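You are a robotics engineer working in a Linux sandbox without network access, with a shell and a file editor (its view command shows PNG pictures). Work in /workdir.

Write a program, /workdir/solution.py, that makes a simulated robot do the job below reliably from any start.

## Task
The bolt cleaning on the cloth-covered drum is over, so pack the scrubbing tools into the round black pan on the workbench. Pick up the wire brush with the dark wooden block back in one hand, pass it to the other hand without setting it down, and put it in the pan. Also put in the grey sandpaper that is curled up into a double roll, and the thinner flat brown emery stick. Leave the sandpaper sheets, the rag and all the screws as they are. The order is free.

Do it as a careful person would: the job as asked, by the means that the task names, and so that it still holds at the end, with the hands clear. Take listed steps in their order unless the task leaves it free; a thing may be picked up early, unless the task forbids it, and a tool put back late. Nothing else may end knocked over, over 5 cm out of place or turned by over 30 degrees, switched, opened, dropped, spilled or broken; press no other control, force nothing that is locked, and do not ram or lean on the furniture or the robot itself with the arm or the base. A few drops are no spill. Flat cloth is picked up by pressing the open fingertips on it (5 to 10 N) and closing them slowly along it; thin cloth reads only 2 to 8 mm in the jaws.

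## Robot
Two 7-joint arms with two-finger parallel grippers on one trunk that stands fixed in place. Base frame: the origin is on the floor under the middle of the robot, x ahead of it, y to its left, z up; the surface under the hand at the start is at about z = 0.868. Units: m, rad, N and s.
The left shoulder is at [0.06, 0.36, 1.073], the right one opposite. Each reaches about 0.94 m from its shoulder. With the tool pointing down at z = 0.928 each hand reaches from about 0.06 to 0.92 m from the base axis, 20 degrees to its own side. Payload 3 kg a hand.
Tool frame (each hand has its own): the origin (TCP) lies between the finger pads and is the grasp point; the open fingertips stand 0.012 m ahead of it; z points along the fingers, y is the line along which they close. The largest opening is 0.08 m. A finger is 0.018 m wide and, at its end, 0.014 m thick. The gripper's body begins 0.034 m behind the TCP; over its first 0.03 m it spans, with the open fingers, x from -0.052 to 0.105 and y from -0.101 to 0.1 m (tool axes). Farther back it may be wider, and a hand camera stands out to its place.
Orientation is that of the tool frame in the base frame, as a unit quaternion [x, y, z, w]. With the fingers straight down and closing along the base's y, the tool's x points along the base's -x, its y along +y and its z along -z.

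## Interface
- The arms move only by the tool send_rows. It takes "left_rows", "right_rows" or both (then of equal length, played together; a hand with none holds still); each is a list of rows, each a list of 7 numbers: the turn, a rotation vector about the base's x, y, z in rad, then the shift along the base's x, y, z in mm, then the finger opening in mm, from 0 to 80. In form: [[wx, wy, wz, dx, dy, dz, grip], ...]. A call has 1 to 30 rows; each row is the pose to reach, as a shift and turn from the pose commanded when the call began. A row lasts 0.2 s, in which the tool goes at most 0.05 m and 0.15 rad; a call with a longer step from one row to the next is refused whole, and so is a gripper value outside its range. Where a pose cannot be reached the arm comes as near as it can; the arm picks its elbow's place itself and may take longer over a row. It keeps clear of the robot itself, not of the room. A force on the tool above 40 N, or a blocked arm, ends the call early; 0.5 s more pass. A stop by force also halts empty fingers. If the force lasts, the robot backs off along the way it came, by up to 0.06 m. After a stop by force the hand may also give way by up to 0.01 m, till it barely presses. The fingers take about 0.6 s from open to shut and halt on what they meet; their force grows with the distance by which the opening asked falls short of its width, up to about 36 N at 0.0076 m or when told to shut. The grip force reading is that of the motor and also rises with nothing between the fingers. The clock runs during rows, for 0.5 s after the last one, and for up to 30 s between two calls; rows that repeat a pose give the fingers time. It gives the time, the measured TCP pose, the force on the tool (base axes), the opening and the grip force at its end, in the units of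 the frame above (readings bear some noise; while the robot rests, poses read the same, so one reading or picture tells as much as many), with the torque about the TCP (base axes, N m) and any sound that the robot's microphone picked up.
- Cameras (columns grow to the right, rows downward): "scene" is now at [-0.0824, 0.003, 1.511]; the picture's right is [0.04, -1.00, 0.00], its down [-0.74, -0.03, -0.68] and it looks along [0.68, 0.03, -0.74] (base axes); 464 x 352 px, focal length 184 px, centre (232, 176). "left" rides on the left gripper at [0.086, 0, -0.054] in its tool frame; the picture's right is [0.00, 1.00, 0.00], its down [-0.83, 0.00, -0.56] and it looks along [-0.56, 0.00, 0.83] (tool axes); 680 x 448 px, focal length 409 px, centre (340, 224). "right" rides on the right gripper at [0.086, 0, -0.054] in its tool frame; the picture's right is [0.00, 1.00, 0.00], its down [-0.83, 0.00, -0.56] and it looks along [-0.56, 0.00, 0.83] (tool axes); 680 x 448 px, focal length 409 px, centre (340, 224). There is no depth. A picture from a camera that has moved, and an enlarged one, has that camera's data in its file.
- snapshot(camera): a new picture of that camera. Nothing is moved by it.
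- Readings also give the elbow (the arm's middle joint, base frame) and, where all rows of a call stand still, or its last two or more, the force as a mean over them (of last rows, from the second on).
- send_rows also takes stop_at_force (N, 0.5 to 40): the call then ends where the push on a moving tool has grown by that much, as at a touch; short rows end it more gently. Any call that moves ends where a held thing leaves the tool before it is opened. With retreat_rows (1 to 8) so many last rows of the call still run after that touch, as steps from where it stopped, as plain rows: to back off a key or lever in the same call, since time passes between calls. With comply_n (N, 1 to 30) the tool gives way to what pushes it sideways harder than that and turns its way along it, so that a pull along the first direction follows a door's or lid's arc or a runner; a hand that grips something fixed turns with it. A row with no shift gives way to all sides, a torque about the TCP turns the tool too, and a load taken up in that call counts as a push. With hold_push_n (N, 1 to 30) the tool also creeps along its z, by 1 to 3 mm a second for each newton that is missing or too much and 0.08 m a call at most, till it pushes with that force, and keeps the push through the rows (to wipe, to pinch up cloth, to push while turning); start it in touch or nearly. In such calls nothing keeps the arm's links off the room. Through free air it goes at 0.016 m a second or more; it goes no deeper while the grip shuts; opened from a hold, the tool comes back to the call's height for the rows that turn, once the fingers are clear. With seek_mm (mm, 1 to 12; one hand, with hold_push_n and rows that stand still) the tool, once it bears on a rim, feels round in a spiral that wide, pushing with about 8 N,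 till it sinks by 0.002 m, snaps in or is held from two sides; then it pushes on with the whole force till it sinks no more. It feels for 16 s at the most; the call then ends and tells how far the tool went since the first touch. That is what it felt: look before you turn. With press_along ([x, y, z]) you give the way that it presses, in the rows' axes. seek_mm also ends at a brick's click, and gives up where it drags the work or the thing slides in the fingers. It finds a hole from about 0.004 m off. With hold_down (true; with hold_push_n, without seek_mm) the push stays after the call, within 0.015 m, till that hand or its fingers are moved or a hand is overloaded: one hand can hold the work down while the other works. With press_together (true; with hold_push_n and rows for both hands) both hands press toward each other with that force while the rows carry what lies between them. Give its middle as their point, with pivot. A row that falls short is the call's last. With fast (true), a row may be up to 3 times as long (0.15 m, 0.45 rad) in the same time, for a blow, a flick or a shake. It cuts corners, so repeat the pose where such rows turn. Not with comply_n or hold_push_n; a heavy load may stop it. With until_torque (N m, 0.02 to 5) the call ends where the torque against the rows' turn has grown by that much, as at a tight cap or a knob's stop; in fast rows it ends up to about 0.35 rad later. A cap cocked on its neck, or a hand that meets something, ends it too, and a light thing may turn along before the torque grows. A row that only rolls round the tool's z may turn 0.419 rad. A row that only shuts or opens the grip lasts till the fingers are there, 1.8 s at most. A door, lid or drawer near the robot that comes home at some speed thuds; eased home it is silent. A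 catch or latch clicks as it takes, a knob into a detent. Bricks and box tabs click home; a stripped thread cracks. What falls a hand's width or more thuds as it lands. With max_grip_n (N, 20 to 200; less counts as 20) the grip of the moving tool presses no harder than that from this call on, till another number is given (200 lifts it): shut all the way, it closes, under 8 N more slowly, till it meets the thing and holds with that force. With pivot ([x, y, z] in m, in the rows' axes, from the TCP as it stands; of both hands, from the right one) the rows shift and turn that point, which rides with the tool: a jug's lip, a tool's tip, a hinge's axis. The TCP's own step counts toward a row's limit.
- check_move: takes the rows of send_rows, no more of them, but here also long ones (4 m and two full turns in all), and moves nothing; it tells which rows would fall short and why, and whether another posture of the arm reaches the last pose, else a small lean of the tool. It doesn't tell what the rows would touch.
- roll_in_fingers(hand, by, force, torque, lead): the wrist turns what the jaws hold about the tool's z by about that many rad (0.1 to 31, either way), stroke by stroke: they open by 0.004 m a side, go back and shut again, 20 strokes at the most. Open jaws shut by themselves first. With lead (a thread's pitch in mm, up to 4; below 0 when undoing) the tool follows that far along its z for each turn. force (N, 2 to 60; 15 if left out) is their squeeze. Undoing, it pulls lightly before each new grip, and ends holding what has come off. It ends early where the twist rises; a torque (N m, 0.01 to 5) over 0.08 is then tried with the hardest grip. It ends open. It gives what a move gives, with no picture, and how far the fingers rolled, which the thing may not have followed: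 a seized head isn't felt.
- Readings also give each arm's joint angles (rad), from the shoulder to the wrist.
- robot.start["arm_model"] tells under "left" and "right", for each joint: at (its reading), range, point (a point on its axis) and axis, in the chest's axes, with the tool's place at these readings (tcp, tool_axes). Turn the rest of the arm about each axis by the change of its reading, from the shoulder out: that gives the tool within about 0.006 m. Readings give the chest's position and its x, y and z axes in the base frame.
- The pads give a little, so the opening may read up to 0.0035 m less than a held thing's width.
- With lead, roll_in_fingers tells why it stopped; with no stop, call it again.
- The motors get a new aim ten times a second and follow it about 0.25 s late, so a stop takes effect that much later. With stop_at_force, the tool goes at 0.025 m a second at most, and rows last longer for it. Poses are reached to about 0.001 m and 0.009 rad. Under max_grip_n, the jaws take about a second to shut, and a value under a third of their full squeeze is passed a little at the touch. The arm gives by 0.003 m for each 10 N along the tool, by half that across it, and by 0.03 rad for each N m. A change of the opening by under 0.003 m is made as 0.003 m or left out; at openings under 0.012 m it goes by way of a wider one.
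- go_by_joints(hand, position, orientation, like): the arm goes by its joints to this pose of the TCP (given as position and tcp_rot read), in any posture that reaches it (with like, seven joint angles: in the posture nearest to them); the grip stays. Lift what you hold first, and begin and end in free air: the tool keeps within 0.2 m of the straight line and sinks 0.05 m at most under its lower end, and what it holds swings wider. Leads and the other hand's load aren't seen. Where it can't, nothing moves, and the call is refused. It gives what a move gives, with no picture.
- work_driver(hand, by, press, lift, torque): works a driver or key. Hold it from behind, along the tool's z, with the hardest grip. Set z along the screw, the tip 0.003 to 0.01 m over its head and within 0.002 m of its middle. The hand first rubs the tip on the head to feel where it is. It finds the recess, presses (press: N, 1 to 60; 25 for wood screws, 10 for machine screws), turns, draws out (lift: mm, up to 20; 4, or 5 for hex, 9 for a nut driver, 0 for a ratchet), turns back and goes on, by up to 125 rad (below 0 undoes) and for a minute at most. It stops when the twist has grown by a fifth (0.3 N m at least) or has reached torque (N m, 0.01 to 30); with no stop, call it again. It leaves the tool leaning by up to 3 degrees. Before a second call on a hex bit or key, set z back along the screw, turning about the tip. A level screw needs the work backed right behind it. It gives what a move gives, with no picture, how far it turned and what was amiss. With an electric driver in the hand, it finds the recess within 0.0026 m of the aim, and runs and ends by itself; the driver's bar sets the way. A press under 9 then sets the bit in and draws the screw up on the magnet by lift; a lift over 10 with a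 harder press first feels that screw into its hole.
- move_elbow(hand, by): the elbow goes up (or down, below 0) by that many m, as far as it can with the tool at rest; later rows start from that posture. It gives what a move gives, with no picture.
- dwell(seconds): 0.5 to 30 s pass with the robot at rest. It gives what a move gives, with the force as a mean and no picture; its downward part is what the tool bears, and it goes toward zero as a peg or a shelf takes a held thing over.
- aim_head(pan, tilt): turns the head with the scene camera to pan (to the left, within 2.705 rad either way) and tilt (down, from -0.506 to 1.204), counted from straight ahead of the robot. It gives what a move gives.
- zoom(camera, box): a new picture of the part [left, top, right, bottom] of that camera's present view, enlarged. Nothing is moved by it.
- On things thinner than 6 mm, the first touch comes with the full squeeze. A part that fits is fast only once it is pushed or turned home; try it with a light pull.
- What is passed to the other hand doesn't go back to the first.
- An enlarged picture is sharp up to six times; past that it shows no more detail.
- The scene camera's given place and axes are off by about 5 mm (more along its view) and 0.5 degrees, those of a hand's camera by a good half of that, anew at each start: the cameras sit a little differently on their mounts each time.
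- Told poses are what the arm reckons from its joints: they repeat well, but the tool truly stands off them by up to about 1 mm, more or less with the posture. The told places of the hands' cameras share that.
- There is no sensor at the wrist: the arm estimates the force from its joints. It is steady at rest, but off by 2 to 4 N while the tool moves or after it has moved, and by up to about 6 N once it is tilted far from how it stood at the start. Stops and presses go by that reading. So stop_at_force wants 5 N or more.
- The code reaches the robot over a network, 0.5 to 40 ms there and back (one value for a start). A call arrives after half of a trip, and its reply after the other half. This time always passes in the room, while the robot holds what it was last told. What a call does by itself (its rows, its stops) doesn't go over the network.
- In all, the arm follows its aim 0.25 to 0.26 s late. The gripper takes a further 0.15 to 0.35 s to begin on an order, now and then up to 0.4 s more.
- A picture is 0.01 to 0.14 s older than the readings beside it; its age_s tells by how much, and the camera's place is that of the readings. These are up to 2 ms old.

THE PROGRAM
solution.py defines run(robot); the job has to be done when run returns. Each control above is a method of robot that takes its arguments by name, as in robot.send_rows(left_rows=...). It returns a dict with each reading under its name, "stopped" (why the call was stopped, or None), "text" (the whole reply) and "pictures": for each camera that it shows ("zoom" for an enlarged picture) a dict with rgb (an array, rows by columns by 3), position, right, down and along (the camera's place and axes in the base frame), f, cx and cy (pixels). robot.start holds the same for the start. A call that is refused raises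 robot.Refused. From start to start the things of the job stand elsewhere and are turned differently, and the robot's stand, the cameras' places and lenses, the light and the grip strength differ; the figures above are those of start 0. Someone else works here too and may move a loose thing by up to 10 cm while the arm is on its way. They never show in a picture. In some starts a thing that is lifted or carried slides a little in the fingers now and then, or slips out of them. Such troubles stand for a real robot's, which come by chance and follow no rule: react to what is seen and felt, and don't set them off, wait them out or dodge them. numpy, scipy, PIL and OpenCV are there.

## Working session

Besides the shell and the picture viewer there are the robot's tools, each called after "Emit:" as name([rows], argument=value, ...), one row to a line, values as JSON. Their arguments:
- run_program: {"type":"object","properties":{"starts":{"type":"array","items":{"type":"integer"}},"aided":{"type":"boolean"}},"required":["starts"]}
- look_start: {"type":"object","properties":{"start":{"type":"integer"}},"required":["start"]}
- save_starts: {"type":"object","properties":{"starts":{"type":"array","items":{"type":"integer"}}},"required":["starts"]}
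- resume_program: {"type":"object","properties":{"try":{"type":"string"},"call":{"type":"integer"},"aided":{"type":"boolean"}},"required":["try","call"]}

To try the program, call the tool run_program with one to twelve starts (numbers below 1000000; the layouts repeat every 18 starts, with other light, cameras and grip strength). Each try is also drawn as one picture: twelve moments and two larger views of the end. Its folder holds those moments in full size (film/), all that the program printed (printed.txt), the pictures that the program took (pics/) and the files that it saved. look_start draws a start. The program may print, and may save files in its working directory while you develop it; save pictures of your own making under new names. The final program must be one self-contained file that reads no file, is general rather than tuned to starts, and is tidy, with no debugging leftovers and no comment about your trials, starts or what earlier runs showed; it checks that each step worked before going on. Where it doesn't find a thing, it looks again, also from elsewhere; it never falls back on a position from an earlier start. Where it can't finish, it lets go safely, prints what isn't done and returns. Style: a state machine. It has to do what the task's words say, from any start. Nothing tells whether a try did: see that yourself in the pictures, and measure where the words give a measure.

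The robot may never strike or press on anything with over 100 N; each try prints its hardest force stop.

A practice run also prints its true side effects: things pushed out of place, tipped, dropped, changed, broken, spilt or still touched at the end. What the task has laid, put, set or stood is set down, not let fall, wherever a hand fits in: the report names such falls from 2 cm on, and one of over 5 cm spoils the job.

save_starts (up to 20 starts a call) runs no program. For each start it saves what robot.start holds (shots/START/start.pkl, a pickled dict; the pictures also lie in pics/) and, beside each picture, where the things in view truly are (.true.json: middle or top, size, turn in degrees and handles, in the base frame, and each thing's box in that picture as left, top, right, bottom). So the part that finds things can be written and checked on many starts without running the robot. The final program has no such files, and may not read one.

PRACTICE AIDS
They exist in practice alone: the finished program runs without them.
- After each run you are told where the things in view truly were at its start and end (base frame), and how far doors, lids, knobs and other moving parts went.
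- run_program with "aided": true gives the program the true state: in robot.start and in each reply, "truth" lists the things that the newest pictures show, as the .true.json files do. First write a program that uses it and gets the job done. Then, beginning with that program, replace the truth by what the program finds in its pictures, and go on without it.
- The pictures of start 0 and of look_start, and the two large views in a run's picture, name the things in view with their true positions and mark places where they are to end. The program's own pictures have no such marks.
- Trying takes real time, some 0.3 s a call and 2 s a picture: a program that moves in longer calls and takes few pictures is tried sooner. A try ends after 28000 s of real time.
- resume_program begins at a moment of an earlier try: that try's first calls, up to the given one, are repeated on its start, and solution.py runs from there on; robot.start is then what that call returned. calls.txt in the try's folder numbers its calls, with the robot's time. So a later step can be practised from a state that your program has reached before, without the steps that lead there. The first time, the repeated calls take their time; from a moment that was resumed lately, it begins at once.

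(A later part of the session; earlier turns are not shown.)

```bash
cd /workdir && cat dev/p3_plan.py dev/p4_arms.py
```

```text
# ---------------------------------------------------------------- planning

TRAVEL_Z = BENCH_Z + 0.115
LANE_HALF_WIDTH = 0.034
TIP_CLEARANCE = 0.0038
LEAST_TIP_CLEARANCE = 0.0014
BRUSH_GRIP_DEPTH = 0.011
PASS_Z = BENCH_Z + 0.195
PASS_SPACING = 0.028
NUDGE_RUN_UP = 0.004


@dataclass(frozen=True, eq=False)
class Hold:
    """A thing in a hand; pose is the thing's in the tool frame, with its z towards the palm."""
    kind: Kind
    hand: str
    pose: np.ndarray
    bristles: int = 0

    @property
    def pitch(self):
        return np.arctan2(self.pose[0, 2], -self.pose[2, 2])

    @property
    def along(self):
        """Where the fingers are along the thing's own x."""
        return np.linalg.inv(self.pose)[0, 3]

    @property
    def sign(self):
        """1 if the thing's own x points to the camera's side, else -1."""
        return np.sign(self.pose[0, 0])


@dataclass(frozen=True, eq=False)
class Grasp:
    """The open fingers of a leaning hand stop by headroom above pose, and sink on once they are narrowed."""
    pose: np.ndarray
    opening: float
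    headroom: float
    hold: Hold
    cost: float


@dataclass(frozen=True, eq=False)
class Placing:
    """The tool's pose where the thing, or the hand before it, meets the pan."""
    pose: np.ndarray
    floor_gap: float
    cost: float


@dataclass(frozen=True, eq=False)
class Nudge:
    """A level push with the fingertips, by shift from the tool's pose."""
    hand: str
    pose: np.ndarray
    opening: float
    shift: np.ndarray
    cost: float


class Scene:
    """Where the pan and the things at rest were last seen."""

    def __init__(self):
        self.spots = {}

    @property
    def pan(self):
        return self.spots[PAN].xy

    def in_pan(self, kind):
        return (kind in self.spots and PAN in self.spots
                and np.linalg.norm(self.spots[kind].xy - self.pan) < PAN_FLOOR_RADIUS)

    def contents(self):
        return [self.spots[kind] for kind in KINDS if self.in_pan(kind)]

    def update(self, found):
        """Take in new spots; what lies in the pan has moved with it."""
        for spot in self.contents() if PAN in found else ():
            self.spots[spot.kind] = replace(spot, xy=spot.xy + found[PAN].xy - self.pan)
        self.spots.update(found)
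        for spot in self.contents():
            self.spots[spot.kind] = replace(spot, base=PAN_FLOOR_Z)

    def heights(self, points, margin, without=None):
        """The top of whatever is known to be under the points, each thing grown by margin."""
        radius = np.linalg.norm(points[..., :2] - self.pan, axis=-1)
        top = np.interp(radius + margin, [PAN_FLOOR_RADIUS, PAN_RIM_RADIUS - 0.002],
                        [PAN_FLOOR_Z, PAN_RIM_Z])
        top[radius - margin > PAN_RIM_RADIUS] = BENCH_Z
        for spot in self.spots.values():
            if spot.kind not in (PAN, without):
                x, y = np.moveaxis(spot.local(points), -1, 0)
                for x0, x1, y0, y1 in footprint(spot.kind, spot.bristles):
                    over = (x > x0 - margin) & (x < x1 + margin) & (y > y0 - margin) & (y < y1 + margin)
                    top[over] = np.maximum(top[over], spot.base + spot.kind.height)
        return top

    def clearance(self, points, margin, without=None):
        """How far the nearest of each set of points stays above whatever is under it."""
        return (points[..., 2] - self.heights(points, margin, without)).min(axis=-1)

    def lane_yaw(self):
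        """The direction in which the things are to lie in the pan."""
        for spot in self.contents():
            return spot.yaw
        nearest = min(HANDS, key=lambda hand: np.linalg.norm(self.pan - SHOULDER[hand][:2]))
        return azimuth(nearest, self.pan)


def underside(hold):
    """Points on the held thing's lower face, in the tool frame."""
    faces = [lattice(np.linspace(x0, x1, 7), [y0, (y0 + y1) / 2, y1], [-hold.kind.height / 2])
             for x0, x1, y0, y1 in footprint(hold.kind, hold.bristles)]
    return transform(hold.pose, np.vstack(faces))


def carrying_pose(hold, pose):
    """The pose, raised as far as it takes for the hand and the held thing to pass over the pan's rim."""
    lacking = PAN_RIM_Z + 0.02 - lowest(transform(pose, underside(hold)))
    return raised(pose, max(lacking, TRAVEL_Z - pose[2, 3], 0))


def is_clear(hold, pose, scene):
    points = np.vstack([BODY_POINTS, on_fingers(FINGER_POINTS, hold.kind.width), underside(hold)])
    return scene.clearance(transform(pose, points), 0.003) > 0


def release_opening(kind):
    return kind.width + 0.010


def narrow_opening(kind):
    return kind.width + 0.007


def turning_cost(hand, starts, ends):
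    return np.abs(posture(hand, starts)[1] - posture(hand, ends)[1]) / 1.5


def plan_placing(hold, scene, start=None):
    """The pose that lays the held thing lowest in the pan, clear of the brush's lane.
    Without the pose from which the tool is to start, it is only a quick estimate.

    The hand is as wide as the pan, so it leans sideways, one end inside and one over the rim."""
    brush, quick = hold.kind is BRUSH, start is None
    if brush:
        across, rolls = np.arange(-0.021, 0.022, 0.007 if quick else 0.003), [0]
    else:
        across, rolls = np.arange(-0.06, 0.061, 0.012 if quick else 0.004), [-22, -16, -11, 0, 11, 16, 22]
    turns = [0, 180] if quick else [0, 180, -8, 8, 172, 188, *range(30, 180, 30), *range(210, 360, 30)]
    turn, v, slope, roll = combinations(np.radians(turns), across, np.radians([0, -7, 7]), np.radians(rolls))
    lane = scene.lane_yaw()
    rotation = tool_rotation(lane + turn, hold.pitch + slope, roll)
    middle = rotation @ hold.pose[:3, 3]
    xy = scene.pan + v[:, None] * heading(lane + turn + np.pi / 2) - middle[:, :2]
    poses = make_pose(np.column_stack([xy, np.zeros(len(xy))]), rotation)

    def touch_height(points, margin):
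        return -scene.clearance(points, margin, without=hold.kind)

    thing = transform(poses, underside(hold))
    fingers = transform(poses, on_fingers(FINGER_POINTS, release_opening(hold.kind)))
    body = transform(poses, BODY_POINTS)
    thing_z = touch_height(thing, 0.001)
    z = np.max([thing_z, touch_height(fingers, 0.003), touch_height(body, 0.005) + 0.003,
                CLUTTER_Z - 0.01 - lowest(body)], axis=0)
    floor_gap = z + lowest(thing) - PAN_FLOOR_Z
    fall = z + middle[:, 2] - PAN_FLOOR_Z - hold.kind.height / 2
    poses = raised(poses, z)

    cost = (fall / 0.004 + (z - thing_z) / 0.004 + excess(fall, 0.012, 0.003)
            + (touch_height(thing, 0.005) - thing_z) / 0.02 + (roll / 0.3) ** 2 + (slope / 0.2) ** 2
            + strain(hold.hand, at_height(poses, TRAVEL_Z)))
    if not brush and not scene.in_pan(BRUSH):
        offset = dot(thing[..., :2] - scene.pan, heading(lane + np.pi / 2))
        clear = np.maximum(offset.min(axis=-1), -offset.max(axis=-1))
        cost += np.maximum(LANE_HALF_WIDTH + 0.006 - clear, 0) / 0.003
    if not quick:
        cost += turning_cost(hold.hand, start, poses)
    cost[fall > 0.04] = np.inf
    best = np.argmin(cost)
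    return Placing(poses[best], floor_gap[best], cost[best])


def hold_of(kind, hand, sign, along, pitch, bristles):
    """The hold that results from shutting the fingers at a place along a thing's x."""
    rotation = tool_rotation(np.pi * (sign > 0), pitch)
    if kind is BRUSH:
        z = kind.height / 2 - BRUSH_GRIP_DEPTH
    else:
        clearance = max(TIP_CLEARANCE - 0.0045 * np.sin(pitch), LEAST_TIP_CLEARANCE)
        z = clearance - kind.height / 2 - (FINGERTIP_POINTS @ rotation[2]).min()
    return Hold(kind, hand, np.linalg.inv(make_pose([along, 0, z], rotation)), bristles)


def possible_holds(kind, hand, bristles, signs=(-1, 1)):
    """Holds that keep the fingers on the thing's full width, each with a cost."""
    if kind is not BRUSH:
        places, pitches = [-0.041, -0.03, -0.015, 0, 0.015, 0.03, 0.041], [0, 4, 8, 15, 22, 30, 38]
    elif bristles:
        places, pitches = [-0.06, -0.045, -0.03, -0.016, 0, 0.014], [-13, -7, 0, 8, 15, 22, 30]
    else:
        places, pitches = [-0.015, 0, 0.015], [-13, -7, 0, 8, 15, 22, 30]
    return [(hold_of(kind, hand, sign, along, pitch, bristles), (along / 0.03) ** 2 + (pitch / 0.35) ** 2)
            for sign, along, pitch in zip(*combinations(signs, places, np.radians(pitches)))]


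def plan_receiving(given, scene, cache):
    """The other hand's hold on the brush, from the opposite side, and its cost."""
    hand, options = OTHER[given.hand], [(None, np.inf)]
    for hold, cost in possible_holds(BRUSH, hand, -given.bristles, signs=[given.sign]):
        if abs(hold.along - given.along) >= PASS_SPACING and hold.pitch >= -1e-6:
            options.append((hold, cost + rough_placing(hold, scene, cache).cost))
    return min(options, key=lambda option: option[1])


def rough_placing(hold, scene, cache):
    key = (hold.hand, hold.sign * hold.bristles, hold.sign if hold.bristles else 0,
           round(hold.sign * hold.along, 4), round(hold.pitch, 3))
    if key not in cache:
        cache[key] = plan_placing(hold, scene)
    return cache[key]


def evasions(kind):
    """Rows of a skew, a lean and a shift towards the raised side, by which the hand can clear
    a tall neighbour. The shutting fingers then bring a light thing into line."""
    if kind is BRUSH:
        return np.zeros((1, 3))
    return np.vstack([lattice(np.radians([0, -12, 12, -25, 25, -40, 40, -52, 52]), np.radians([0, -4, 4]), [0]),
                      lattice(np.radians([0, -12, 12]), np.radians([-8, 8]), np.arange(0.002, 0.024, 0.005))])


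def grasp_options(spot, hand, scene, litter, failed):
    """Grasps that are in reach and clear of the other things, the cheapest first."""
    kind = spot.kind
    holds, hold_costs = zip(*possible_holds(kind, hand, spot.bristles))
    index, evasion = combinations(np.arange(len(holds)), np.arange(len(evasions(kind))))
    skew, lean, shift = evasions(kind)[evasion].T
    poses = (spot.pose @ make_pose(np.outer(shift * np.sign(lean), [0, 1, 0]), turn_about("x", lean))
             @ np.linalg.inv([hold.pose for hold in holds])[index])
    poses[:, :3, :3] = turn_about("z", skew) @ poses[:, :3, :3]
    spare = 0.024 if kind is BRUSH else np.where(shift > 0, 0.010, 0.016)
    openings = kind.width / np.cos(skew) + FINGER_WIDTH * np.abs(np.tan(skew)) + 2 * shift + spare

    def lacking_height(opening, clearance):
        return np.maximum(spot.base + clearance - lowest(transform(poses, on_fingers(FINGERTIP_POINTS, opening))), 0)

    poses = raised(poses, lacking_height(narrow_opening(kind), 0.0005))
    headroom = lacking_height(openings, LEAST_TIP_CLEARANCE)
    fingers = transform(raised(poses, headroom), on_fingers(FINGER_POINTS, openings))
    body = transform(poses, BODY_POINTS)
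    cost = (np.array(hold_costs)[index] + (skew / 0.2) ** 2 + (lean / 0.08) ** 2 + shift / 0.005
            + strain(hand, at_height(poses, TRAVEL_Z)) + excess(-lowest(body), -CLUTTER_Z - 0.008, 0.008)
            + np.clip(0.004 - scene.clearance(body, 0.008, kind), 0, 0.004) / 0.001
            + 3 * (scene.clearance(fingers, 0.006, kind) < -0.001))
    if kind is STICK:
        cost += np.maximum((poses[:, :2, 3] - spot.xy) @ unit(spot.xy), 0) / 0.015
    if litter is not None and kind is not BRUSH:
        cost += 12 * litter(transform(poses, on_fingers(FINGERTIP_POINTS, openings)))
    for grasp in failed:
        if grasp.hold.hand == hand:
            unlike = np.sum(((poses - grasp.pose)[:, :3] / [0.7, 0.7, 0.7, 0.015]) ** 2, axis=(1, 2))
            cost += 5 / (1 + unlike)
    blocked = ((scene.clearance(body, 0.003, kind) < (-0.002 if scene.in_pan(kind) else 0.002))
               | (scene.clearance(fingers, 0.001, kind) < -0.001))
    cost[blocked | (openings > MAX_OPENING) | (lowest(body) < spot.base + kind.height + 0.001)] = np.inf
    return (Grasp(poses[i], openings[i], headroom[i], holds[index[i]], cost[i]) for i in np.argsort(cost)
            if np.isfinite(cost[i]))


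def plan_grasp(spot, scene, hands, to_pass, litter=None, failed=()):
    """The cheapest grasp from which the thing can go on into the pan, or None.

    It shuns what litter reports under the fingertips, and grasps like those that failed."""
    best, cache = None, {}
    for hand in hands:
        for grasp in grasp_options(spot, hand, scene, litter, failed):
            if best is not None and grasp.cost > best.cost:
                break
            if to_pass:
                onward = plan_receiving(grasp.hold, scene, cache)[1]
            else:
                placing = rough_placing(grasp.hold, scene, cache)
                onward = placing.cost + turning_cost(hand, grasp.pose, placing.pose)
            if np.isfinite(onward) and (best is None or grasp.cost + onward < best.cost):
                best = replace(grasp, cost=grasp.cost + onward)
    return best


def crowding(spot, scene):
    """How far a rod is from where the pan leaves the hand room to take it: near its middle or well outside."""
    x, y = np.abs(spot.local(scene.pan))
    if scene.in_pan(spot.kind):
        return abs(y - 0.014) + max(x - 0.03, 0)
    return max(PAN_RIM_RADIUS + 0.06 - np.hypot(x + spot.kind.length / 2, 0.6 * y), 0)


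def plan_push(spot, scene, hand, behind, shift):
    """The best way for a hand to push a rod by shift, with the fingertips set down at behind."""
    way = unit(shift)
    turn, pitch, lean, opening = combinations(np.radians([0, 90, 180, 270]), np.radians([-36, -20, 0, 8, 20, 36]),
                                              np.radians([0, -13, 13, -21, 21, -26, 26]), [0.002, MAX_OPENING])
    poses = make_pose([0, 0, 0], tool_rotation(np.arctan2(way[1], way[0]) + turn, pitch, lean))
    tips = transform(poses, on_fingers(FINGERTIP_POINTS, opening))
    low = tips[..., 2] < lowest(tips)[:, None] + 0.003
    middle = np.sum(tips[..., :2] * low[..., None], axis=1) / low.sum(axis=1)[:, None]
    lead = np.where(low, (tips[..., :2] - middle[:, None]) @ way, 0).max(axis=1)
    poses[:, :3, 3] = np.column_stack([behind - middle - np.outer(lead, way), spot.base + 0.0025 - lowest(tips)])
    fingers = on_fingers(FINGER_POINTS, opening)
    room = scene.clearance(transform(poses, fingers), 0.001)
    for part in np.linspace(0, 1, 5):
        moved = shifted(poses, part * shift)
        room = np.min([room, scene.clearance(transform(moved, fingers), 0.002, spot.kind),
                       scene.clearance(transform(moved, BODY_POINTS), 0.004) - 0.002], axis=0)
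    cost = (strain(hand, at_height(poses, TRAVEL_Z)) + (pitch / 0.4) ** 2 + (lean / 0.4) ** 2
            + excess(-lowest(transform(poses, BODY_POINTS)), -CLUTTER_Z, 0.01) + np.where(room < 0, np.inf, 0))
    best = np.argmin(cost)
    return Nudge(hand, poses[best], opening[best], shift, cost[best])


def plan_nudge(spot, scene):
    """The push that best frees a rod which lies too near the pan's wall to be taken, or None.

    Outside the pan it never goes towards the robot, where the bench ends."""
    kind, inside, nudges = spot.kind, scene.in_pan(spot.kind), []
    for quarter, length in zip(*combinations(range(4), np.arange(0.008, 0.1, 0.006))):
        way = heading(spot.yaw + quarter * np.pi / 2)
        after = replace(spot, xy=spot.xy + length * way)
        gain = crowding(spot, scene) - crowding(after, scene)
        axis = after.xy + np.outer(np.linspace(-0.5, 0.5, 7) * kind.length, heading(spot.yaw))
        radii = np.linalg.norm(axis - scene.pan, axis=-1)
        fits = radii.max() < PAN_FLOOR_RADIUS if inside else radii.min() > PAN_FLOOR_RADIUS and way[0] > -0.3
        if fits and gain > 0.005:
            behind = spot.xy - way * ((kind.width if quarter % 2 else kind.length) / 2 + NUDGE_RUN_UP)
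            for hand in HANDS:
                nudge = plan_push(spot, scene, hand, behind, way * (length + NUDGE_RUN_UP))
                nudges.append(replace(nudge, cost=nudge.cost + (length - 3 * gain) / 0.01))
    return min((nudge for nudge in nudges if np.isfinite(nudge.cost)), key=lambda nudge: nudge.cost, default=None)


@dataclass(frozen=True, eq=False)
class Meeting:
    """Where the brush is passed: the hands lie level and face each other, cameras towards the robot."""
    middle: np.ndarray
    yaw: np.ndarray

    def brush(self, hold, swing):
        rotation = (turn_about("z", self.yaw) @ turn_about("x", -SIDE[hold.hand] * swing)
                    @ turn_about("z", np.pi * (hold.sign > 0)))
        return make_pose(self.middle, rotation)

    def passing(self, hold):
        return self.brush(hold, np.pi / 2) @ np.linalg.inv(hold.pose)

    def showing(self, hold):
        """The holder's pose that turns the brush's side towards the watching hand."""
        return self.brush(hold, 0) @ np.linalg.inv(hold.pose)

    def watching(self, hand):
        rotation = turn_about("z", self.yaw) @ turn_about("x", -SIDE[hand] * np.pi / 2) @ tool_rotation(0.0)
        return make_pose(self.middle, rotation) @ make_pose([0.05, 0, -0.19])


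def plan_meeting(holds, wanted_xy):
    """The meeting nearest to wanted_xy that suits both arms, or None."""
    dx, dy, yaw = combinations(np.arange(-0.3, 0.01, 0.02), np.arange(-0.2, 0.21, 0.025),
                               np.radians(np.arange(-30, 31, 10)))
    middles = np.column_stack([wanted_xy[0] + dx, wanted_xy[1] + dy, np.full(len(dx), PASS_Z)])
    meetings = Meeting(middles, yaw)
    cost = (dx / 0.06) ** 2 + (dy / 0.04) ** 2 + (yaw / 0.3) ** 2
    for hand in HANDS:
        cost += strain(hand, meetings.watching(hand))
    for hold in holds:
        cost += strain(hold.hand, meetings.passing(hold)) + strain(hold.hand, meetings.showing(hold))
    best = np.argmin(cost)
    return Meeting(middles[best], yaw[best]) if np.isfinite(cost[best]) else None


def plan_view(hand, target, distance, yaw):
    """A pose whose camera looks down on target from about that distance and tool yaw, or None."""
    turn, pitch, scale = combinations(np.radians(np.arange(-180, 180, 15)),
                                      np.radians([30, 22, 14, 5, -5, -15]), [1, 0.85, 1.2])
    rotation = tool_rotation(yaw + turn, pitch)
    lean = CAMERA_LEAN - 0.08
    to_target = CAMERA_PLACE + (distance * scale)[:, None] * np.array([-np.sin(lean), 0, np.cos(lean)])
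    poses = make_pose(target - np.einsum("nij,nj->ni", rotation, to_target), rotation)
    cost = strain(hand, poses) + (turn / 0.7) ** 2 + ((lean - pitch) / 0.25) ** 2 + ((scale - 1) / 0.15) ** 2
    cost[poses[:, 2, 3] < TRAVEL_Z] = np.inf
    best = np.argmin(cost)
    return poses[best] if np.isfinite(cost[best]) else None


# ---------------------------------------------------------------- the arms

FAST, CAREFUL, SLOW, CREEP = 0.045, 0.025, 0.005, 0.002
TURN_PER_ROW = 0.13
ROWS_PER_CALL = 30


class Trouble(Exception):
    """A step did not go as planned."""


class OutOfReach(Trouble):
    """An arm could not follow its route."""


class Slipped(Trouble):
    """The held thing is no longer between the fingers."""


def swing_and_yaw(hand, pose):
    """A tool's lean from straight down, and its yaw, unwrapped within the last joint's range."""
    z = pose[:3, 2]
    swing = unit(np.cross(-UP, z)) * np.arccos(np.clip(-z[2], -1, 1))
    x = Rotation.from_rotvec(-swing).apply(pose[:3, 0])
    expected = azimuth(hand, pose[:2, 3]) + SIDE[hand] * posture(hand, pose)[1]
    return swing, expected + wrap(np.arctan2(-x[1], -x[0]) - expected)


def steps_between(hand, start, end, stride):
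    (swing0, yaw0), (swing1, yaw1) = swing_and_yaw(hand, start), swing_and_yaw(hand, end)
    shift = end[:3, 3] - start[:3, 3]
    turn = np.linalg.norm(swing1 - swing0) + abs(yaw1 - yaw0)
    count = int(np.ceil(max(np.linalg.norm(shift) / stride, turn / TURN_PER_ROW, 1e-3)))
    part = np.arange(1, count + 1) / count
    swings = Rotation.from_rotvec(swing0 + part[:, None] * (swing1 - swing0)).as_matrix()
    return list(make_pose(start[:3, 3] + part[:, None] * shift,
                          swings @ tool_rotation(yaw0 + part * (yaw1 - yaw0))))


class Arms:
    """Moves the hands to absolute poses and watches what they hold."""

    def __init__(self, robot):
        self.robot = robot
        self.reading = robot.start
        self.aim = {hand: self.pose(hand) for hand in HANDS}
        self.opening = dict.fromkeys(HANDS, MAX_OPENING)
        self.holds = {}

    def pose(self, hand):
        rotation = Rotation.from_quat(self.reading[f"{hand}_tcp_rot"]).as_matrix()
        return make_pose(self.reading[f"{hand}_position"], rotation)

    def gap(self, hand):
        return self.reading[f"{hand}_finger_gap"]

    def grips(self, hand, kind):
        return kind.held_gap[0] < self.gap(hand) < kind.held_gap[1] and self.reading[f"{hand}_grip_force"] > 4

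    def _row(self, hand, pose):
        aim = self.aim[hand]
        turn = Rotation.from_matrix(pose[:3, :3] @ aim[:3, :3].T).as_rotvec()
        return [float(value) for value in (*turn, *(pose[:3, 3] - aim[:3, 3]) * 1000, self.opening[hand] * 1000)]

    def _send(self, steps, **options):
        rows = {f"{hand}_rows": [self._row(hand, pose) for pose in poses] for hand, poses in steps.items()}
        self.reading = self.robot.send_rows(**rows, **options)
        stopped = self.reading["stopped"]
        for hand, poses in steps.items():
            reached = self.pose(hand)
            distance, angle = difference(reached, poses[-1])
            if stopped or distance > 0.005 or angle > 0.03:
                self.aim[hand] = reached
            else:
                self.aim[hand] = make_pose(0.7 * poses[-1][:3, 3] + 0.3 * reached[:3, 3], poses[-1][:3, :3])
        for hand, hold in self.holds.items():
            if not self.grips(hand, hold.kind):
                raise Slipped(f"the {hold.kind.name} left the {hand} hand")
        return stopped

    def _follow(self, routes, stride, **options):
        steps = {hand: [pose for start, end in zip([self.aim[hand], *route], route)
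                        for pose in steps_between(hand, start, end, stride)] for hand, route in routes.items()}
        count = max(len(poses) for poses in steps.values())
        for first in range(0, count, ROWS_PER_CALL):
            indices = range(first, min(first + ROWS_PER_CALL, count))
            stopped = self._send({hand: [poses[min(i, len(poses) - 1)] for i in indices]
                                  for hand, poses in steps.items()}, **options)
            if stopped:
                return stopped
        return None

    def _shortfall(self, routes, tolerance):
        """The first hand that is not at its route's end, or None."""
        for hand, route in routes.items():
            distance, angle = difference(self.pose(hand), route[-1])
            if distance > tolerance or angle > 10 * tolerance:
                return hand
        return None

    def move(self, routes, stride=None, tolerance=0.008):
        """Take each hand of routes through its poses; raises Trouble if one does not get there."""
        stride = stride or (CAREFUL if self.holds else FAST)
        stopped = self._follow(routes, stride)
        if stopped:
            raise Trouble(stopped)
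        hand = self._shortfall(routes, tolerance)
        if hand:
            raise OutOfReach(f"the {hand} hand fell short of its aim")

    def raise_elbow(self, hand):
        """Bring an elbow that has drifted sideways back up, where the arm has most room to move."""
        if elbow_swivel(hand, self.pose(hand), self.reading[f"{hand}_elbow"]) > 0.35:
            self.reading = self.robot.move_elbow(hand=hand, by=0.3)
            self.aim[hand] = self.pose(hand)

    def feel(self, hand, pose, force=5, stride=CREEP):
        """Go towards pose until something is touched; tells whether it was."""
        return bool(self._follow({hand: [pose]}, stride, stop_at_force=force))

    def route_over(self, hand, *poses):
        """A route through the poses that crosses above everything on the drum and the bench."""
        ends = (self.aim[hand], *poses)
        lifted = [at_height(pose, max(pose[2, 3], TRAVEL_Z)) for pose in ends]
        return (lifted if self.aim[hand][2, 3] < TRAVEL_Z - 0.005 else lifted[1:]) + (
            [poses[-1]] if poses[-1][2, 3] < TRAVEL_Z - 1e-6 else [])

    def withdraw(self, hand):
        """Leave the work: straight up from a low pose, straight back from a level one."""
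        aim = self.aim[hand]
        if aim[2, 3] < TRAVEL_Z - 0.005:
            self.move({hand: [at_height(aim, TRAVEL_Z)]}, CAREFUL, tolerance=0.03)
        elif abs(aim[2, 2]) < 0.3:
            self.move({hand: [backed_off(aim, 0.06)]}, CAREFUL, tolerance=0.06)

    def set_opening(self, hand, opening, **options):
        self.opening[hand] = min(opening, MAX_OPENING)
        self._send({hand: [self.aim[hand]]}, **options)

    def shut(self, hand, kind):
        """Shut the fingers; tells whether the thing is between them."""
        self.set_opening(hand, 0, max_grip_n=kind.squeeze)
        self._send({hand: [self.aim[hand]] * 2})
        return self.grips(hand, kind)

    def take_over(self, hold):
        """Shut one hand on what the other holds, and open that one if it worked; tells whether it did."""
        given = self.holds.pop(OTHER[hold.hand])
        if not self.shut(hold.hand, hold.kind):
            self.holds[given.hand] = given
            return False
        self.holds[hold.hand] = hold
        self.set_opening(given.hand, MAX_OPENING)
        return True

    def release(self, hand, opening):
        self.holds.pop(hand, None)
        self.set_opening(hand, opening)
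```

```bash
cd /workdir && cat dev/p5_job.py; cat build.sh dev/hook_log.py dev/hook_drop.py dev/mkdrop.sh dev/ed.py dev/summ.py
```

```text
# ---------------------------------------------------------------- the job

TROUBLES_PER_HOLD = 3
TROUBLES_PER_THING = 10
TROUBLES_IN_ALL = 50
MAX_CORRECTIONS = 5
HOVER_HEIGHT = 0.06
ANYWHERE_NEAR = np.inf
CLOTH_FOLLOWS = 0.4
SEARCH_PLACES = lattice([0.35, 0.55, 0.75, 0.95], [-0.12, -0.42, 0.18], [0])[:, :2]
DRAWS_TOWARDS_ROBOT = {STICK: (0.025, 0.055, -0.03, 0.0), ROLL: (0.0, 0.03, -0.03)}
HIGHEST_RELEASE = {STICK: 0.016, ROLL: 0.016, BRUSH: 0.028}


class State(Enum):
    SURVEY = auto()
    CHOOSE = auto()
    NUDGE = auto()
    APPROACH = auto()
    GRASP = auto()
    LIFT = auto()
    SHOW = auto()
    PASS = auto()
    CARRY = auto()
    FIND_PAN = auto()
    SET_DOWN = auto()
    INSPECT = auto()
    RECOVER = auto()
    PUT_BACK = auto()
    FINISH = auto()
    END = auto()


@dataclass
class Trip:
    """What is known about one thing's way from where it was grasped to the pan."""
    origin: Spot
    meeting: Meeting = None
    placing: Placing = None
    pan_seen: bool = False
    troubles: int = 0


def parking_pose(hand):
    return make_pose([0.58, 0.52 * SIDE[hand], BENCH_Z + 0.29], tool_rotation(0.0))


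def tool_yaw(hand, pose):
    return swing_and_yaw(hand, pose)[1]


class Job:
    """The state machine. Each state's method returns the next state or raises Trouble."""

    def __init__(self, robot):
        self.robot = robot
        self.arms = Arms(robot)
        self.eyes = Eyes(robot, self.arms)
        self.scene = Scene()
        self.view = None
        self.kind = None
        self.grasp = None
        self.trip = None
        self.receiver = None
        self.crossing = None
        self.last_places = {}
        self.failed_grasps = []
        self.packed = set()
        self.unconfirmed = set()
        self.troubles = Counter()

    def run(self):
        state = State.SURVEY
        while state is not State.END and sum(self.troubles.values()) < TROUBLES_IN_ALL:
            state = self.step(state)
        self.report()

    def step(self, state):
        handlers = {
            State.SURVEY: self.survey, State.CHOOSE: self.choose, State.NUDGE: self.nudge,
            State.APPROACH: self.approach, State.GRASP: self.take, State.LIFT: self.lift,
            State.SHOW: self.show, State.PASS: self.pass_over, State.CARRY: self.carry,
            State.FIND_PAN: self.find_pan, State.SET_DOWN: self.set_down, State.INSPECT: self.inspect,
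            State.RECOVER: self.recover, State.PUT_BACK: self.put_back, State.FINISH: self.finish,
        }
        try:
            return handlers[state]()
        except (Trouble, self.robot.Refused) as trouble:
            print(f"{state.name.lower()}: {trouble}")
            self.troubles[self.kind] += 1
            if self.arms.holds:
                self.trip.troubles += 1
            if state is State.GRASP or state is State.APPROACH and isinstance(trouble, OutOfReach):
                self.failed_grasps.append(self.grasp)
            return State.RECOVER

    # ---- what the states share

    @property
    def hold(self):
        return next(iter(self.arms.holds.values()))

    def must_pass(self, kind):
        return kind is BRUSH and self.receiver is None

    def is_done(self, kind):
        """A thing that fell into the pan is still to be taken up and set down."""
        return kind in self.packed and self.scene.in_pan(kind)

    def given_up(self, kind):
        return self.troubles[kind] >= TROUBLES_PER_THING

    def park(self, hand):
        if difference(self.arms.aim[hand], parking_pose(hand))[0] > 0.05:
            self.arms.move({hand: self.arms.route_over(hand, parking_pose(hand))}, FAST, ANYWHERE_NEAR)
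            self.arms.raise_elbow(hand)

    def go(self, hand, *poses, tolerance=0.008):
        """Move one hand over the things, the other one out of its way first."""
        self.park(OTHER[hand])
        self.arms.move({hand: self.arms.route_over(hand, *poses)}, tolerance=tolerance)

    def look(self, hand, picture=None):
        """Update the scene from the hand's camera; returns what was seen."""
        self.view = self.eyes.view(hand, picture)
        found = self.eyes.find(self.view, {kind: self.scene.spots.get(kind) for kind in (PAN, self.kind)})
        self.scene.update(found)
        self.last_places.update({kind: spot.xy for kind, spot in found.items()})
        self.unconfirmed -= set(found)
        return set(found)

    def look_at(self, xy, distance, hand=None, yaw=None):
        """Look down on xy with the given hand, the one that holds something or else the nearer one."""
        nearer_first = sorted(HANDS, key=lambda side: np.linalg.norm(xy - SHOULDER[side][:2]))
        for hand in [hand] if hand else list(self.arms.holds) or nearer_first:
            wanted_yaw = tool_yaw(hand, self.arms.aim[hand]) if yaw is None else yaw
            pose = plan_view(hand, np.array([*xy, CLOTH_Z]), distance, wanted_yaw)
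            if pose is not None:
                if hand in self.arms.holds:
                    pose = carrying_pose(self.hold, pose)
                else:
                    self.arms.opening[hand] = MAX_OPENING
                self.go(hand, pose, tolerance=ANYWHERE_NEAR)
                return self.look(hand)
        return set()

    def search(self, kind):
        """Look around, from its last place outward, until the thing is seen; tells whether it was."""
        places = SEARCH_PLACES
        if kind in self.last_places:
            last = self.last_places[kind]
            ring = last + 0.13 * heading(np.radians([180, 0, -90, 90]))
            places = (last, *ring, *sorted(places, key=lambda xy: np.linalg.norm(xy - last)))
        return any(kind in self.look_at(xy, 0.36)
                   or kind in self.eyes.glimpses and kind in self.look_at(self.eyes.glimpses[kind], 0.32)
                   for xy in places)

    def locate(self, kind):
        """Tells whether the thing's place is known, after a search if need be."""
        if self.given_up(kind):
            return False
        if kind in self.scene.spots or self.search(kind):
            return True
        self.troubles[kind] += TROUBLES_PER_THING // 2
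        return False

    def expect(self, kind, seen):
        if kind not in seen:
            del self.scene.spots[kind]
            raise Trouble(f"the {kind.name} is not where it was seen")

    def plan_for(self, kind, litter=None):
        hands = [self.receiver] if kind is BRUSH and self.receiver else HANDS
        return plan_grasp(self.scene.spots[kind], self.scene, hands, self.must_pass(kind), litter,
                          self.failed_grasps)

    def let_go(self, hold):
        """Open the fingers just clear of the thing, note where it should now lie, and rise."""
        pose = self.arms.pose(hold.hand) @ hold.pose
        self.arms.release(hold.hand, self.arms.gap(hold.hand) + 0.014)
        self.scene.update({hold.kind: Spot(hold.kind, pose[:2, 3], yaw_of(pose), bristles=hold.bristles)})
        self.last_places[hold.kind] = pose[:2, 3]
        self.unconfirmed.add(hold.kind)
        self.arms.withdraw(hold.hand)

    # ---- the states

    def survey(self):
        for hand in HANDS:
            self.look(hand, self.robot.start["pictures"][hand])
        for kind in (PAN, *KINDS):
            self.locate(kind)
        return State.CHOOSE

    def choose(self):
        """Pick the next thing. The crossing is where the drum meets the bench, on the brush's way to the pan."""
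        if not self.locate(PAN):
            return State.FINISH
        if self.crossing is None and BRUSH in self.scene.spots:
            self.crossing = 0.65 * self.scene.spots[BRUSH].xy + 0.35 * self.scene.pan
        for kind in KINDS:
            if not self.is_done(kind) and self.locate(kind):
                self.kind, self.grasp = kind, self.plan_for(kind)
                if self.grasp is not None:
                    return State.APPROACH
                if kind is not BRUSH and plan_nudge(self.scene.spots[kind], self.scene) is not None:
                    return State.NUDGE
        return State.FINISH

    def nudge(self):
        """Push a rod away from the pan's wall, and look where it has gone."""
        kind = self.kind
        self.troubles[kind] += 1
        self.expect(kind, self.look_at(self.scene.spots[kind].xy, 0.28))
        nudge = plan_nudge(self.scene.spots[kind], self.scene)
        if nudge is not None:
            hand = nudge.hand
            self.arms.set_opening(hand, nudge.opening)
            self.go(hand, raised(nudge.pose, HOVER_HEIGHT))
            if not self.arms.feel(hand, nudge.pose, force=6, stride=SLOW):
                self.arms.feel(hand, shifted(nudge.pose, nudge.shift), force=8, stride=SLOW)
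                self.arms.move({hand: [shifted(self.arms.aim[hand], -NUDGE_RUN_UP * unit(nudge.shift))]})
            self.look_at(self.scene.spots[kind].xy + nudge.shift, 0.28, hand)
        return State.CHOOSE

    def approach(self):
        """Come down to the thing in stages, until two looks in a row agree on its place."""
        kind, hand = self.kind, self.grasp.hold.hand
        self.expect(kind, self.look_at(self.scene.spots[kind].xy, 0.26, hand, tool_yaw(hand, self.grasp.pose)))
        for _ in range(MAX_CORRECTIONS):
            before, grasp = self.scene.spots[kind], self.plan_for(kind, clutter(self.view))
            if grasp is None:
                raise Trouble(f"there is no room to grasp the {kind.name}")
            self.grasp, hand = grasp, grasp.hold.hand
            self.arms.opening[hand] = grasp.opening
            self.go(hand, raised(grasp.pose, HOVER_HEIGHT))
            self.expect(kind, self.look(hand))
            now = self.scene.spots[kind]
            if now.is_near(before, 0.008, 0.1):
                now = replace(before, xy=now.xy, yaw=before.yaw + wrap(now.yaw - before.yaw, np.pi))
                self.grasp = replace(grasp, pose=now.pose @ np.linalg.inv(before.pose) @ grasp.pose)
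                return State.GRASP
        raise Trouble(f"the {kind.name} does not stay in place")

    def take(self):
        kind, grasp, hand = self.kind, self.grasp, self.grasp.hold.hand
        if self.arms.feel(hand, raised(grasp.pose, grasp.headroom + 0.005), force=8, stride=SLOW):
            raise Trouble(f"the hand met something above the {kind.name}")
        self.arms.feel(hand, raised(grasp.pose, grasp.headroom), force=8)
        if grasp.headroom > 0.001:
            self.arms.set_opening(hand, narrow_opening(kind), max_grip_n=kind.squeeze)
            self.arms.feel(hand, grasp.pose, force=8, stride=CREEP / 2)
        if not self.arms.shut(hand, kind):
            raise Trouble(f"the fingers missed the {kind.name}")
        self.arms.holds[hand] = grasp.hold
        self.trip = Trip(self.scene.spots.pop(kind))
        self.packed.discard(kind)
        return State.LIFT

    def lift(self):
        hold = self.hold
        if hold.kind is not BRUSH and lies_on_cloth(self.view, self.trip.origin):
            self.free_from_cloth(hold, self.view)
        else:
            self.arms.move({hold.hand: [raised(self.grasp.pose, 0.03)]}, stride=2 * SLOW)
        self.arms.withdraw(hold.hand)
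        return State.SHOW if hold.kind is BRUSH else State.CARRY

    def free_from_cloth(self, hold, view_before):
        """Grit catches in the cloth, so a rod is drawn lengthwise until it comes up alone."""
        origin, pose = self.trip.origin, self.grasp.pose
        view_before.hide(transform(origin.pose, held_solids(hold)[0]), margin=10)
        towards_robot = heading(origin.yaw) * -np.sign(heading(origin.yaw) @ origin.xy)
        for draw in DRAWS_TOWARDS_ROBOT[hold.kind]:
            drawn = raised(shifted(pose, draw * towards_robot), 0.012)
            if draw == 0 or is_clear(hold, drawn, self.scene):
                low = at_height(self.arms.aim[hold.hand], min(self.arms.aim[hold.hand][2, 3], pose[2, 3] + 0.004))
                self.arms.move({hold.hand: [low, drawn]}, stride=SLOW)
                self.arms.move({hold.hand: [raised(drawn, 0.035)]}, stride=2 * SLOW)
                if cloth_change(view_before, self.eyes.view(hold.hand), origin.xy) < CLOTH_FOLLOWS:
                    return
                print(f"lift: the cloth moved with the {hold.kind.name}")

    def show(self):
        """Show the brush to the other hand's camera, to see how it lies in the fingers."""
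        hold, trip, watcher = self.hold, self.trip, OTHER[self.hold.hand]
        if trip.meeting is None:
            holds = [hold, plan_receiving(hold, self.scene, {})[0] or hold] if self.must_pass(BRUSH) else [hold]
            trip.meeting = plan_meeting(holds, trip.origin.xy if self.crossing is None else self.crossing)
        if trip.meeting is None:
            raise Trouble("the hands cannot meet")
        self.arms.opening[watcher] = MAX_OPENING
        self.arms.move({hold.hand: [trip.meeting.showing(hold)], watcher: [trip.meeting.watching(watcher)]},
                       tolerance=0.03)
        self.arms.holds[hold.hand] = self.eyes.measure_brush(hold)
        return State.PASS if self.must_pass(BRUSH) else State.CARRY

    def pass_over(self):
        """The other hand takes the brush from the opposite side, and the first one lets go."""
        given, meeting = self.hold, self.trip.meeting
        giver, receiver = given.hand, OTHER[given.hand]
        taken = plan_receiving(given, self.scene, {})[0]
        if taken is None:
            raise Trouble("the other hand finds no hold on the brush")
        pose = meeting.passing(taken)
        self.arms.move({giver: [meeting.passing(given)], receiver: [backed_off(pose, 0.10)]})
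        self.arms.move({receiver: [backed_off(pose, 0.05)]})
        if self.arms.feel(receiver, pose, force=8, stride=SLOW):
            raise Trouble("the receiving hand met something")
        if not self.arms.take_over(taken):
            raise Trouble("the receiving hand missed the brush")
        self.receiver = receiver
        self.arms.move({giver: [backed_off(self.arms.aim[giver], 0.07), meeting.watching(giver)]}, tolerance=0.03)
        return State.SHOW

    def carry(self):
        """Bring the thing, low over drum and bench, above its place, and see that the pan is under it."""
        hold, trip = self.hold, self.trip
        trip.placing = self.place_in_pan()
        above = carrying_pose(hold, trip.placing.pose)
        self.go(hold.hand, *self.turning_place(hold, above), above, tolerance=0.015)
        view = self.eyes.view(hold.hand)
        if pan_offset(view, self.scene.pan) > (0.016 if trip.pan_seen else 0.008):
            if trip.pan_seen:
                raise Trouble("the pan is not under the hand")
            return State.FIND_PAN
        if hold.kind is not BRUSH:
            self.arms.holds[hold.hand] = self.eyes.measure_rod(hold, view)
            if self.hold is not hold:
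                trip.placing = self.place_in_pan()
        return State.SET_DOWN

    def place_in_pan(self):
        placing = plan_placing(self.hold, self.scene, self.arms.aim[self.hold.hand])
        if not np.isfinite(placing.cost):
            raise Trouble(f"there is no place in reach for the {self.kind.name}")
        return placing

    def turning_place(self, hold, above):
        """A waypoint over the crossing, if it is on the way and in reach: there the thing is already
        turned as it is to lie, and from there it passes over the bench rather than the floor."""
        xy = self.arms.aim[hold.hand][:2, 3]
        if self.crossing is None or np.linalg.norm(xy - self.scene.pan) < np.linalg.norm(xy - self.crossing):
            return []
        pose = shifted(above, self.crossing - (above @ hold.pose)[:2, 3])
        return [pose] if strain(hold.hand, pose) < 2 else []

    def find_pan(self):
        """Look at the pan and what is in it from higher up."""
        if PAN not in self.look_at(self.scene.pan, 0.30) and not self.search(PAN):
            del self.scene.spots[PAN]
            return State.PUT_BACK
        self.trip.pan_seen = True
        return State.CARRY

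    def set_down(self):
        hold, placing = self.hold, self.trip.placing
        above = carrying_pose(hold, placing.pose)
        self.arms.move({hold.hand: [above, raised(above, -0.015)]}, tolerance=0.015)
        if not self.arms.feel(hold.hand, raised(placing.pose, 0.008), force=6, stride=SLOW):
            last_height = -placing.floor_gap - 0.004 if hold.kind is BRUSH else 0.001
            self.arms.feel(hold.hand, raised(placing.pose, last_height))
        height = self.arms.pose(hold.hand)[2, 3] - placing.pose[2, 3] + placing.floor_gap
        if height > max(HIGHEST_RELEASE[hold.kind], placing.floor_gap + 0.004):
            raise Trouble(f"the {hold.kind.name} was stopped {height:.3f} m above the pan's floor")
        self.packed.add(hold.kind)
        self.let_go(hold)
        return State.INSPECT

    def inspect(self):
        """See that the thing lies in the pan, from another side too if need be."""
        hand = min(HANDS, key=lambda side: np.linalg.norm(self.arms.aim[side][:2, 3] - self.scene.pan))
        yaw = tool_yaw(hand, self.arms.aim[hand])
        if not any(self.kind in self.look_at(self.scene.pan, distance, hand, yaw + turn)
                   for distance, turn in ((0.28, 0), (0.34, np.pi / 2))):
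            self.search(self.kind)
        return State.CHOOSE

    def recover(self):
        """Free the hands from whatever they met and go on with what is still held."""
        for hand, hold in list(self.arms.holds.items()):
            if not self.arms.grips(hand, hold.kind):
                del self.arms.holds[hand]
                self.last_places[hold.kind] = self.arms.pose(hand)[:2, 3]
        for hand in HANDS:
            if hand not in self.arms.holds and self.arms.opening[hand] == 0:
                self.arms.set_opening(hand, max(self.kind.width, self.arms.gap(hand)) + 0.014)
        for hand in sorted(HANDS, key=lambda side: side in self.arms.holds):
            self.arms.withdraw(hand)
            self.arms.raise_elbow(hand)
        if not self.arms.holds:
            return State.CHOOSE
        if self.trip.troubles >= TROUBLES_PER_HOLD or PAN not in self.scene.spots:
            return State.PUT_BACK
        return State.SHOW if self.kind is BRUSH else State.FIND_PAN

    def put_back(self):
        """Set the held thing down where it was taken from or, if that keeps failing, right below."""
        hold = self.hold
        turns = make_pose([0, 0, 0], turn_about("z", [0, np.pi]))
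        poses = self.trip.origin.pose @ turns @ np.linalg.inv(hold.pose)
        pose = poses[np.argmin(strain(hold.hand, poses))]
        if self.trip.troubles < TROUBLES_PER_HOLD + 2:
            self.go(hold.hand, carrying_pose(hold, pose), tolerance=ANYWHERE_NEAR)
        self.arms.feel(hold.hand, at_height(self.arms.aim[hold.hand], pose[2, 3]), force=8, stride=SLOW)
        self.let_go(hold)
        return State.CHOOSE

    def finish(self):
        for hand in HANDS:
            self.park(hand)
        return State.END

    def report(self):
        for kind in KINDS:
            if not self.scene.in_pan(kind):
                print(f"Not done: the {kind.name} is not in the pan.")
            elif kind not in self.packed:
                print(f"Not done: the {kind.name} fell into the pan and could not be taken up and set down.")
            elif kind in self.unconfirmed:
                print(f"Not confirmed: the {kind.name} was set down in the pan but not seen there.")
            else:
                print(f"The {kind.name} is in the pan.")
        if self.receiver is None:
            print("Not done: the wire brush was not passed to the other hand.")


def run(robot):
    Job(robot).run()
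#!/bin/bash
cd /workdir/dev
case $1 in
 truth) cat p0_head.py p1_geo.py p3_plan.py p4_arms.py p5_job.py hook_log.py hook_truth.py;;
 dev) cat p0_head.py p1_geo.py p2_vision.py p3_plan.py p4_arms.py p5_job.py hook_log.py ${2:+$2};;
 final) cat p0_head.py p1_geo.py p2_vision.py p3_plan.py p4_arms.py p5_job.py;;
esac > ../solution.py
python3 -m py_compile ../solution.py


# ================= development hooks
import pickle as _pk, builtins as _bi, json as _js, traceback as _tb
_LOG=open('log.txt','w')
def log(*a): _bi.print(*a,file=_LOG,flush=True)
def print(*a): log('PRINT',*a); _bi.print(*a)
NAMES={ROLL:'curled sandpaper roll',STICK:'rolled emery stick',BRUSH:'wire brush',PAN:'black drain pan'}
class Spy:
    def __init__(s,r):
        s.cloth=0.885; s.r=r; s.start=r.start; s.Refused=r.Refused; s.truth={}; s.n=0; s.calls=0; s.job=None; s.state=None; s.seen=set(); s.note(r.start)
    def note(s,rep):
        s.seen=set()
        for t in rep.get('truth',[]):
            if t['name']=='printed cover cloth':
                if abs(t['top_z']-getattr(s,'cloth',0.885))>0.003: log('   CLOTH top',t['top_z']); s.cloth=t['top_z']
            if t['name'] in NAMES.values():
                s.seen.add(t['name']); o=s.truth.get(t['name']); s.truth[t['name']]=t
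                held=[h for h in (s.job.arms.holds.values() if s.job else []) if NAMES[h.kind]==t['name']]
                if held and 'left_position' in rep:
                    h=held[-1]; P=make_pose(rep[h.hand+'_position'],Rotation.from_quat(rep[h.hand+'_tcp_rot']).as_matrix())
                    e=P[:3,:3].T@(np.array(t['centre'])-P[:3,3])-h.pose[:3,3]
                    T=P@h.pose; log('      inhand',h.hand,np.round(e*1000),'tilt',t['tilt'],'dyaw %.0f'%wrap(t['yaw']-np.degrees(np.arctan2(T[1,0],T[0,0])),180),'tall %.0f'%(1000*np.diff(t['foot_top_z'])[0]))
                elif not held and o and (np.linalg.norm(np.subtract(o['centre'],t['centre']))>0.003 or abs(wrap(o['yaw']-t['yaw'],360))>3):
                    log('   MOVED',t['name'],o['centre'],o['yaw'],'->',t['centre'],t['yaw'],'tilt',t['tilt'])
    def send_rows(s,**k):
        s.calls+=1; r=s.r.send_rows(**k)
        for h in HANDS:
            if h+'_rows' in k:
                log(f"  #{s.calls} t{r['time']:.1f} {h[0]} n{len(k[h+'_rows'])}",r[h+'_position'],'q',np.round(r[h+'_joint angles'],1).tolist(),'F',r[h+'_ft_force'],'gap',r[h+'_finger_gap'],r[h+'_grip_force'],('STOP '+r['stopped'][:150]) if r['stopped'] else '')
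        extra=[l for l in r['text'].split('\n') if not l.startswith(('left_','right_','time','chest','head pan','left joints','right joints','stopped'))]
        if extra: log('      TEXT',extra)
        s.note(r); return r
    def __getattr__(s,name):
        f=getattr(s.r,name)
        def g(**k):
            s.calls+=1; r=f(**k); s.note(r)
            if name in('move_elbow','go_by_joints'): log(f'  #{s.calls}',name,k,np.round(s.job.arms.reading[k['hand']+'_joint angles'],1),'->',np.round(r[k['hand']+'_joint angles'],1),r['stopped'])
            if name=='snapshot': s.save(r,k)
            return r
        return g
    def save(s,r,k):
                pic=dict(r['pictures'][k['camera']]); s.n+=1; a=s.job.arms
                fn=f"v{s.n:02d}_{s.state.name}_{k['camera'][0]}"; cv2.imwrite(fn+'.png',pic.pop('rgb')[...,::-1]); log(f'  #{s.calls} PIC',fn)
                _pk.dump(dict(pic=pic,hand=k['camera'],truth={n:dict(t,fresh=n in s.seen) for n,t in s.truth.items()},all=r.get('truth'),reading={x:y for x,y in a.reading.items() if x not in('pictures','truth','arm_model','text')},
                    holds={h:(o.kind.name,o.pose,o.bristles) for h,o in a.holds.items()},kind=s.job.kind and s.job.kind.name),open(fn+'.pkl','wb'))
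class DevJob(Job):
    def step(s,state):
        s.trace(state); return Job.step(s,state)
    def look(s,hand,picture=None):
        if picture: s.robot.save(s.robot.start,dict(camera=hand))
        r=Job.look(s,hand,picture)
        for k in r:
            p=s.scene.spots[k]; t=s.robot.truth.get(NAMES[k])
            log('    SEE',k.name,np.round(p.xy,4),'yaw %.0f b %d'%(np.degrees(p.yaw),p.bristles),('err %s'%np.round((p.xy-t['centre'][:2])*1000)) if t else '')
        return r
    def trace(s,state):
        s.robot.state=state; log('STATE',state.name,s.kind and s.kind.name)
        if state is State.GRASP:
            g=s.grasp; log('   grasp',g.hold.hand,np.round(g.pose[:3,3],4),'along %.0f pitch %.0f sign %d open %.0f cost %.1f lean %.0f head %.1f'%(g.hold.along*1000,np.degrees(g.hold.pitch),g.hold.sign,g.opening*1000,g.cost,np.degrees(np.arcsin(g.pose[2,1])),g.headroom*1000))
        if state is State.SET_DOWN:
            p=s.trip.placing; log('   placing',np.round(p.pose[:3,3],4),'roll %.0f gap %.0f cost %.1f'%(np.degrees(np.arcsin(p.pose[2,1])),p.floor_gap*1000,p.cost))
def cloth_change(*a,_f=cloth_change):
    r=_f(*a); log('    GROUND %.2f'%r); return r
def lies_on_cloth(*a,_f=lies_on_cloth):
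    r=_f(*a); log('    ONCLOTH',r); return r
def pan_offset(view,xy,_f=pan_offset):
    m=fit(view,PARTS[PAN],make_pose([*xy,PAN_RIM_Z]),(0.005,0.005,0)); log('    PANCHECK %.2f %.2f'%(m.score,m.share),np.round((m.pose[:2,3]-xy)*1000)); return _f(view,xy)
def plan_nudge(*a,_f=plan_nudge):
    r=_f(*a); log('    NUDGE',np.round(a[0].local(a[1].pan)*1000),r and (r.hand,np.round(r.shift*1000),r.opening,np.round(r.pose[:3,2],2))); return r
_cf=confidence
def confidence(m,p,k):
    r=_cf(m,p,k)
    if m.score>0.42 and m.share>0.15: log('      match',p.kind.name,np.round(p.xy,3),'b',p.bristles,'%.2f %.2f -> %.2f'%(m.score,m.share,r))
    return r
def _wrapm(name):
    f=getattr(Eyes,name)
    def g(s,h,*a):
        r=f(s,h,*a); D=np.linalg.inv(h.pose)@r.pose; log('    MEASURE',h.kind.name,'same' if r is h else '',np.round(D[:3,3]*1000),'%.0f'%np.degrees(np.arctan2(D[0,2],D[0,0]))); return r
    setattr(Eyes,name,g)
_wrapm('measure_brush'); _wrapm('measure_rod')
def run(robot):
    spy=Spy(robot); job=DevJob(spy); spy.job=job
    try: job.run()
    except Exception: log(_tb.format_exc()); raise
    for n,t in spy.truth.items(): log('END',n,t['centre'],t['yaw'],t['tilt'],t['foot_top_z'])

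# development only: opens the fingers once during a carry
DROP=@DROP@
class DropSpy(Spy):
    def __init__(s,r):
        Spy.__init__(s,r); s.rng=np.random.default_rng(int(np.asarray(r.start['pictures']['left']['rgb']).sum()))
        name,s.when,lo,hi=DROP[s.rng.integers(len(DROP))]; s.victim={'s':STICK,'r':ROLL,'b':BRUSH}[name]; s.value=s.rng.uniform(lo,hi); s.rows=0
    def send_rows(s,**k):
        a=s.job.arms
        for h,hold in a.holds.items():
            rows=k.get(h+'_rows')
            if hold.kind is s.victim and rows:
                for i,row in enumerate(rows):
                    s.rows+=1; p=a.aim[h][:3,3]+np.array(row[3:6])/1000
                    if (s.rows>s.value if s.when=='rows' else s.state is State.CARRY and np.linalg.norm(p[:2]-s.job.scene.pan)<s.value):
                        s.victim=None; log('INJECT drop',hold.kind.name,s.state.name,'at',np.round(p-[*s.job.scene.pan,BENCH_Z],3))
                        Spy.send_rows(s,**{n:(v[:i+1] if n.endswith('rows') else v) for n,v in k.items()})
                        Spy.send_rows(s,**{h+'_rows':[[0]*6+[min(a.gap(h)*1000+12,80)]]*2})
                        return dict(Spy.send_rows(s,**{h+'_rows':[[0]*7]*8}),stopped='the held thing left the tool')
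        return Spy.send_rows(s,**k)
def run(robot):
    spy=DropSpy(robot); job=DevJob(spy); spy.job=job
    try: job.run()
    except Exception: log(_tb.format_exc()); raise
#!/bin/bash
cd /workdir; sed "s/@DROP@/$1/" dev/hook_drop.py > dev/hook_tmp.py; ./build.sh dev hook_tmp.py
def sub(path, pairs):
    s=open(path).read()
    for a,b in pairs:
        assert s.count(a)==1,(path,s.count(a),a[:60])
        s=s.replace(a,b)
    open(path,'w').write(s)
def between(path,a,b,new):
    s=open(path).read(); i=s.index(a); j=s.index(b,i) if b else len(s)
    open(path,'w').write(s[:i]+new+s[j:])
import sys,re,glob,numpy as np
for d in sorted(sum([glob.glob('/workdir/runs/'+a+'*') for a in sys.argv[1:]],[])):
    last={};st='';out=[];t=0;n=0
    for l in open(d+'/log.txt'):
        if l.startswith('STATE'):
            st=l.split()[1]; k=' '.join(l.split()[2:])
            if st=='LIFT': last.pop(k,None)
        m=re.match(r'\s+#(\d+) t([\d.]+)',l)
        if m: n,t=m.groups()
        m=re.match(r'\s+SEE (.*?) \[(.*?)\]',l)
        if m:
            p=np.array(m[2].split(),float)
            if m[1] in last and np.linalg.norm(p-last[m[1]])>0.011: out.append(f'JUMP {m[1]} {np.round((p-last[m[1]])*1000)} in {st} #{n}')
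            last[m[1]]=p
        if l.startswith('PRINT') and 'is in the pan' not in l: out.append(f'#{n} '+l[6:110].strip())
        if 'INJECT' in l or 'Traceback' in l: out.append(l.strip())
        m=re.match(r'\s+MEASURE (.*?) +\[(.*?)\] (-?\d+)',l)
        if m and (np.abs(np.array(m[2].split(),float)).max()>6 or abs(int(m[3]))>6): out.append(f'#{n} '+l.strip())
    print(d.split('/')[-1],f't={t} calls={n}',' | '.join(out))
```

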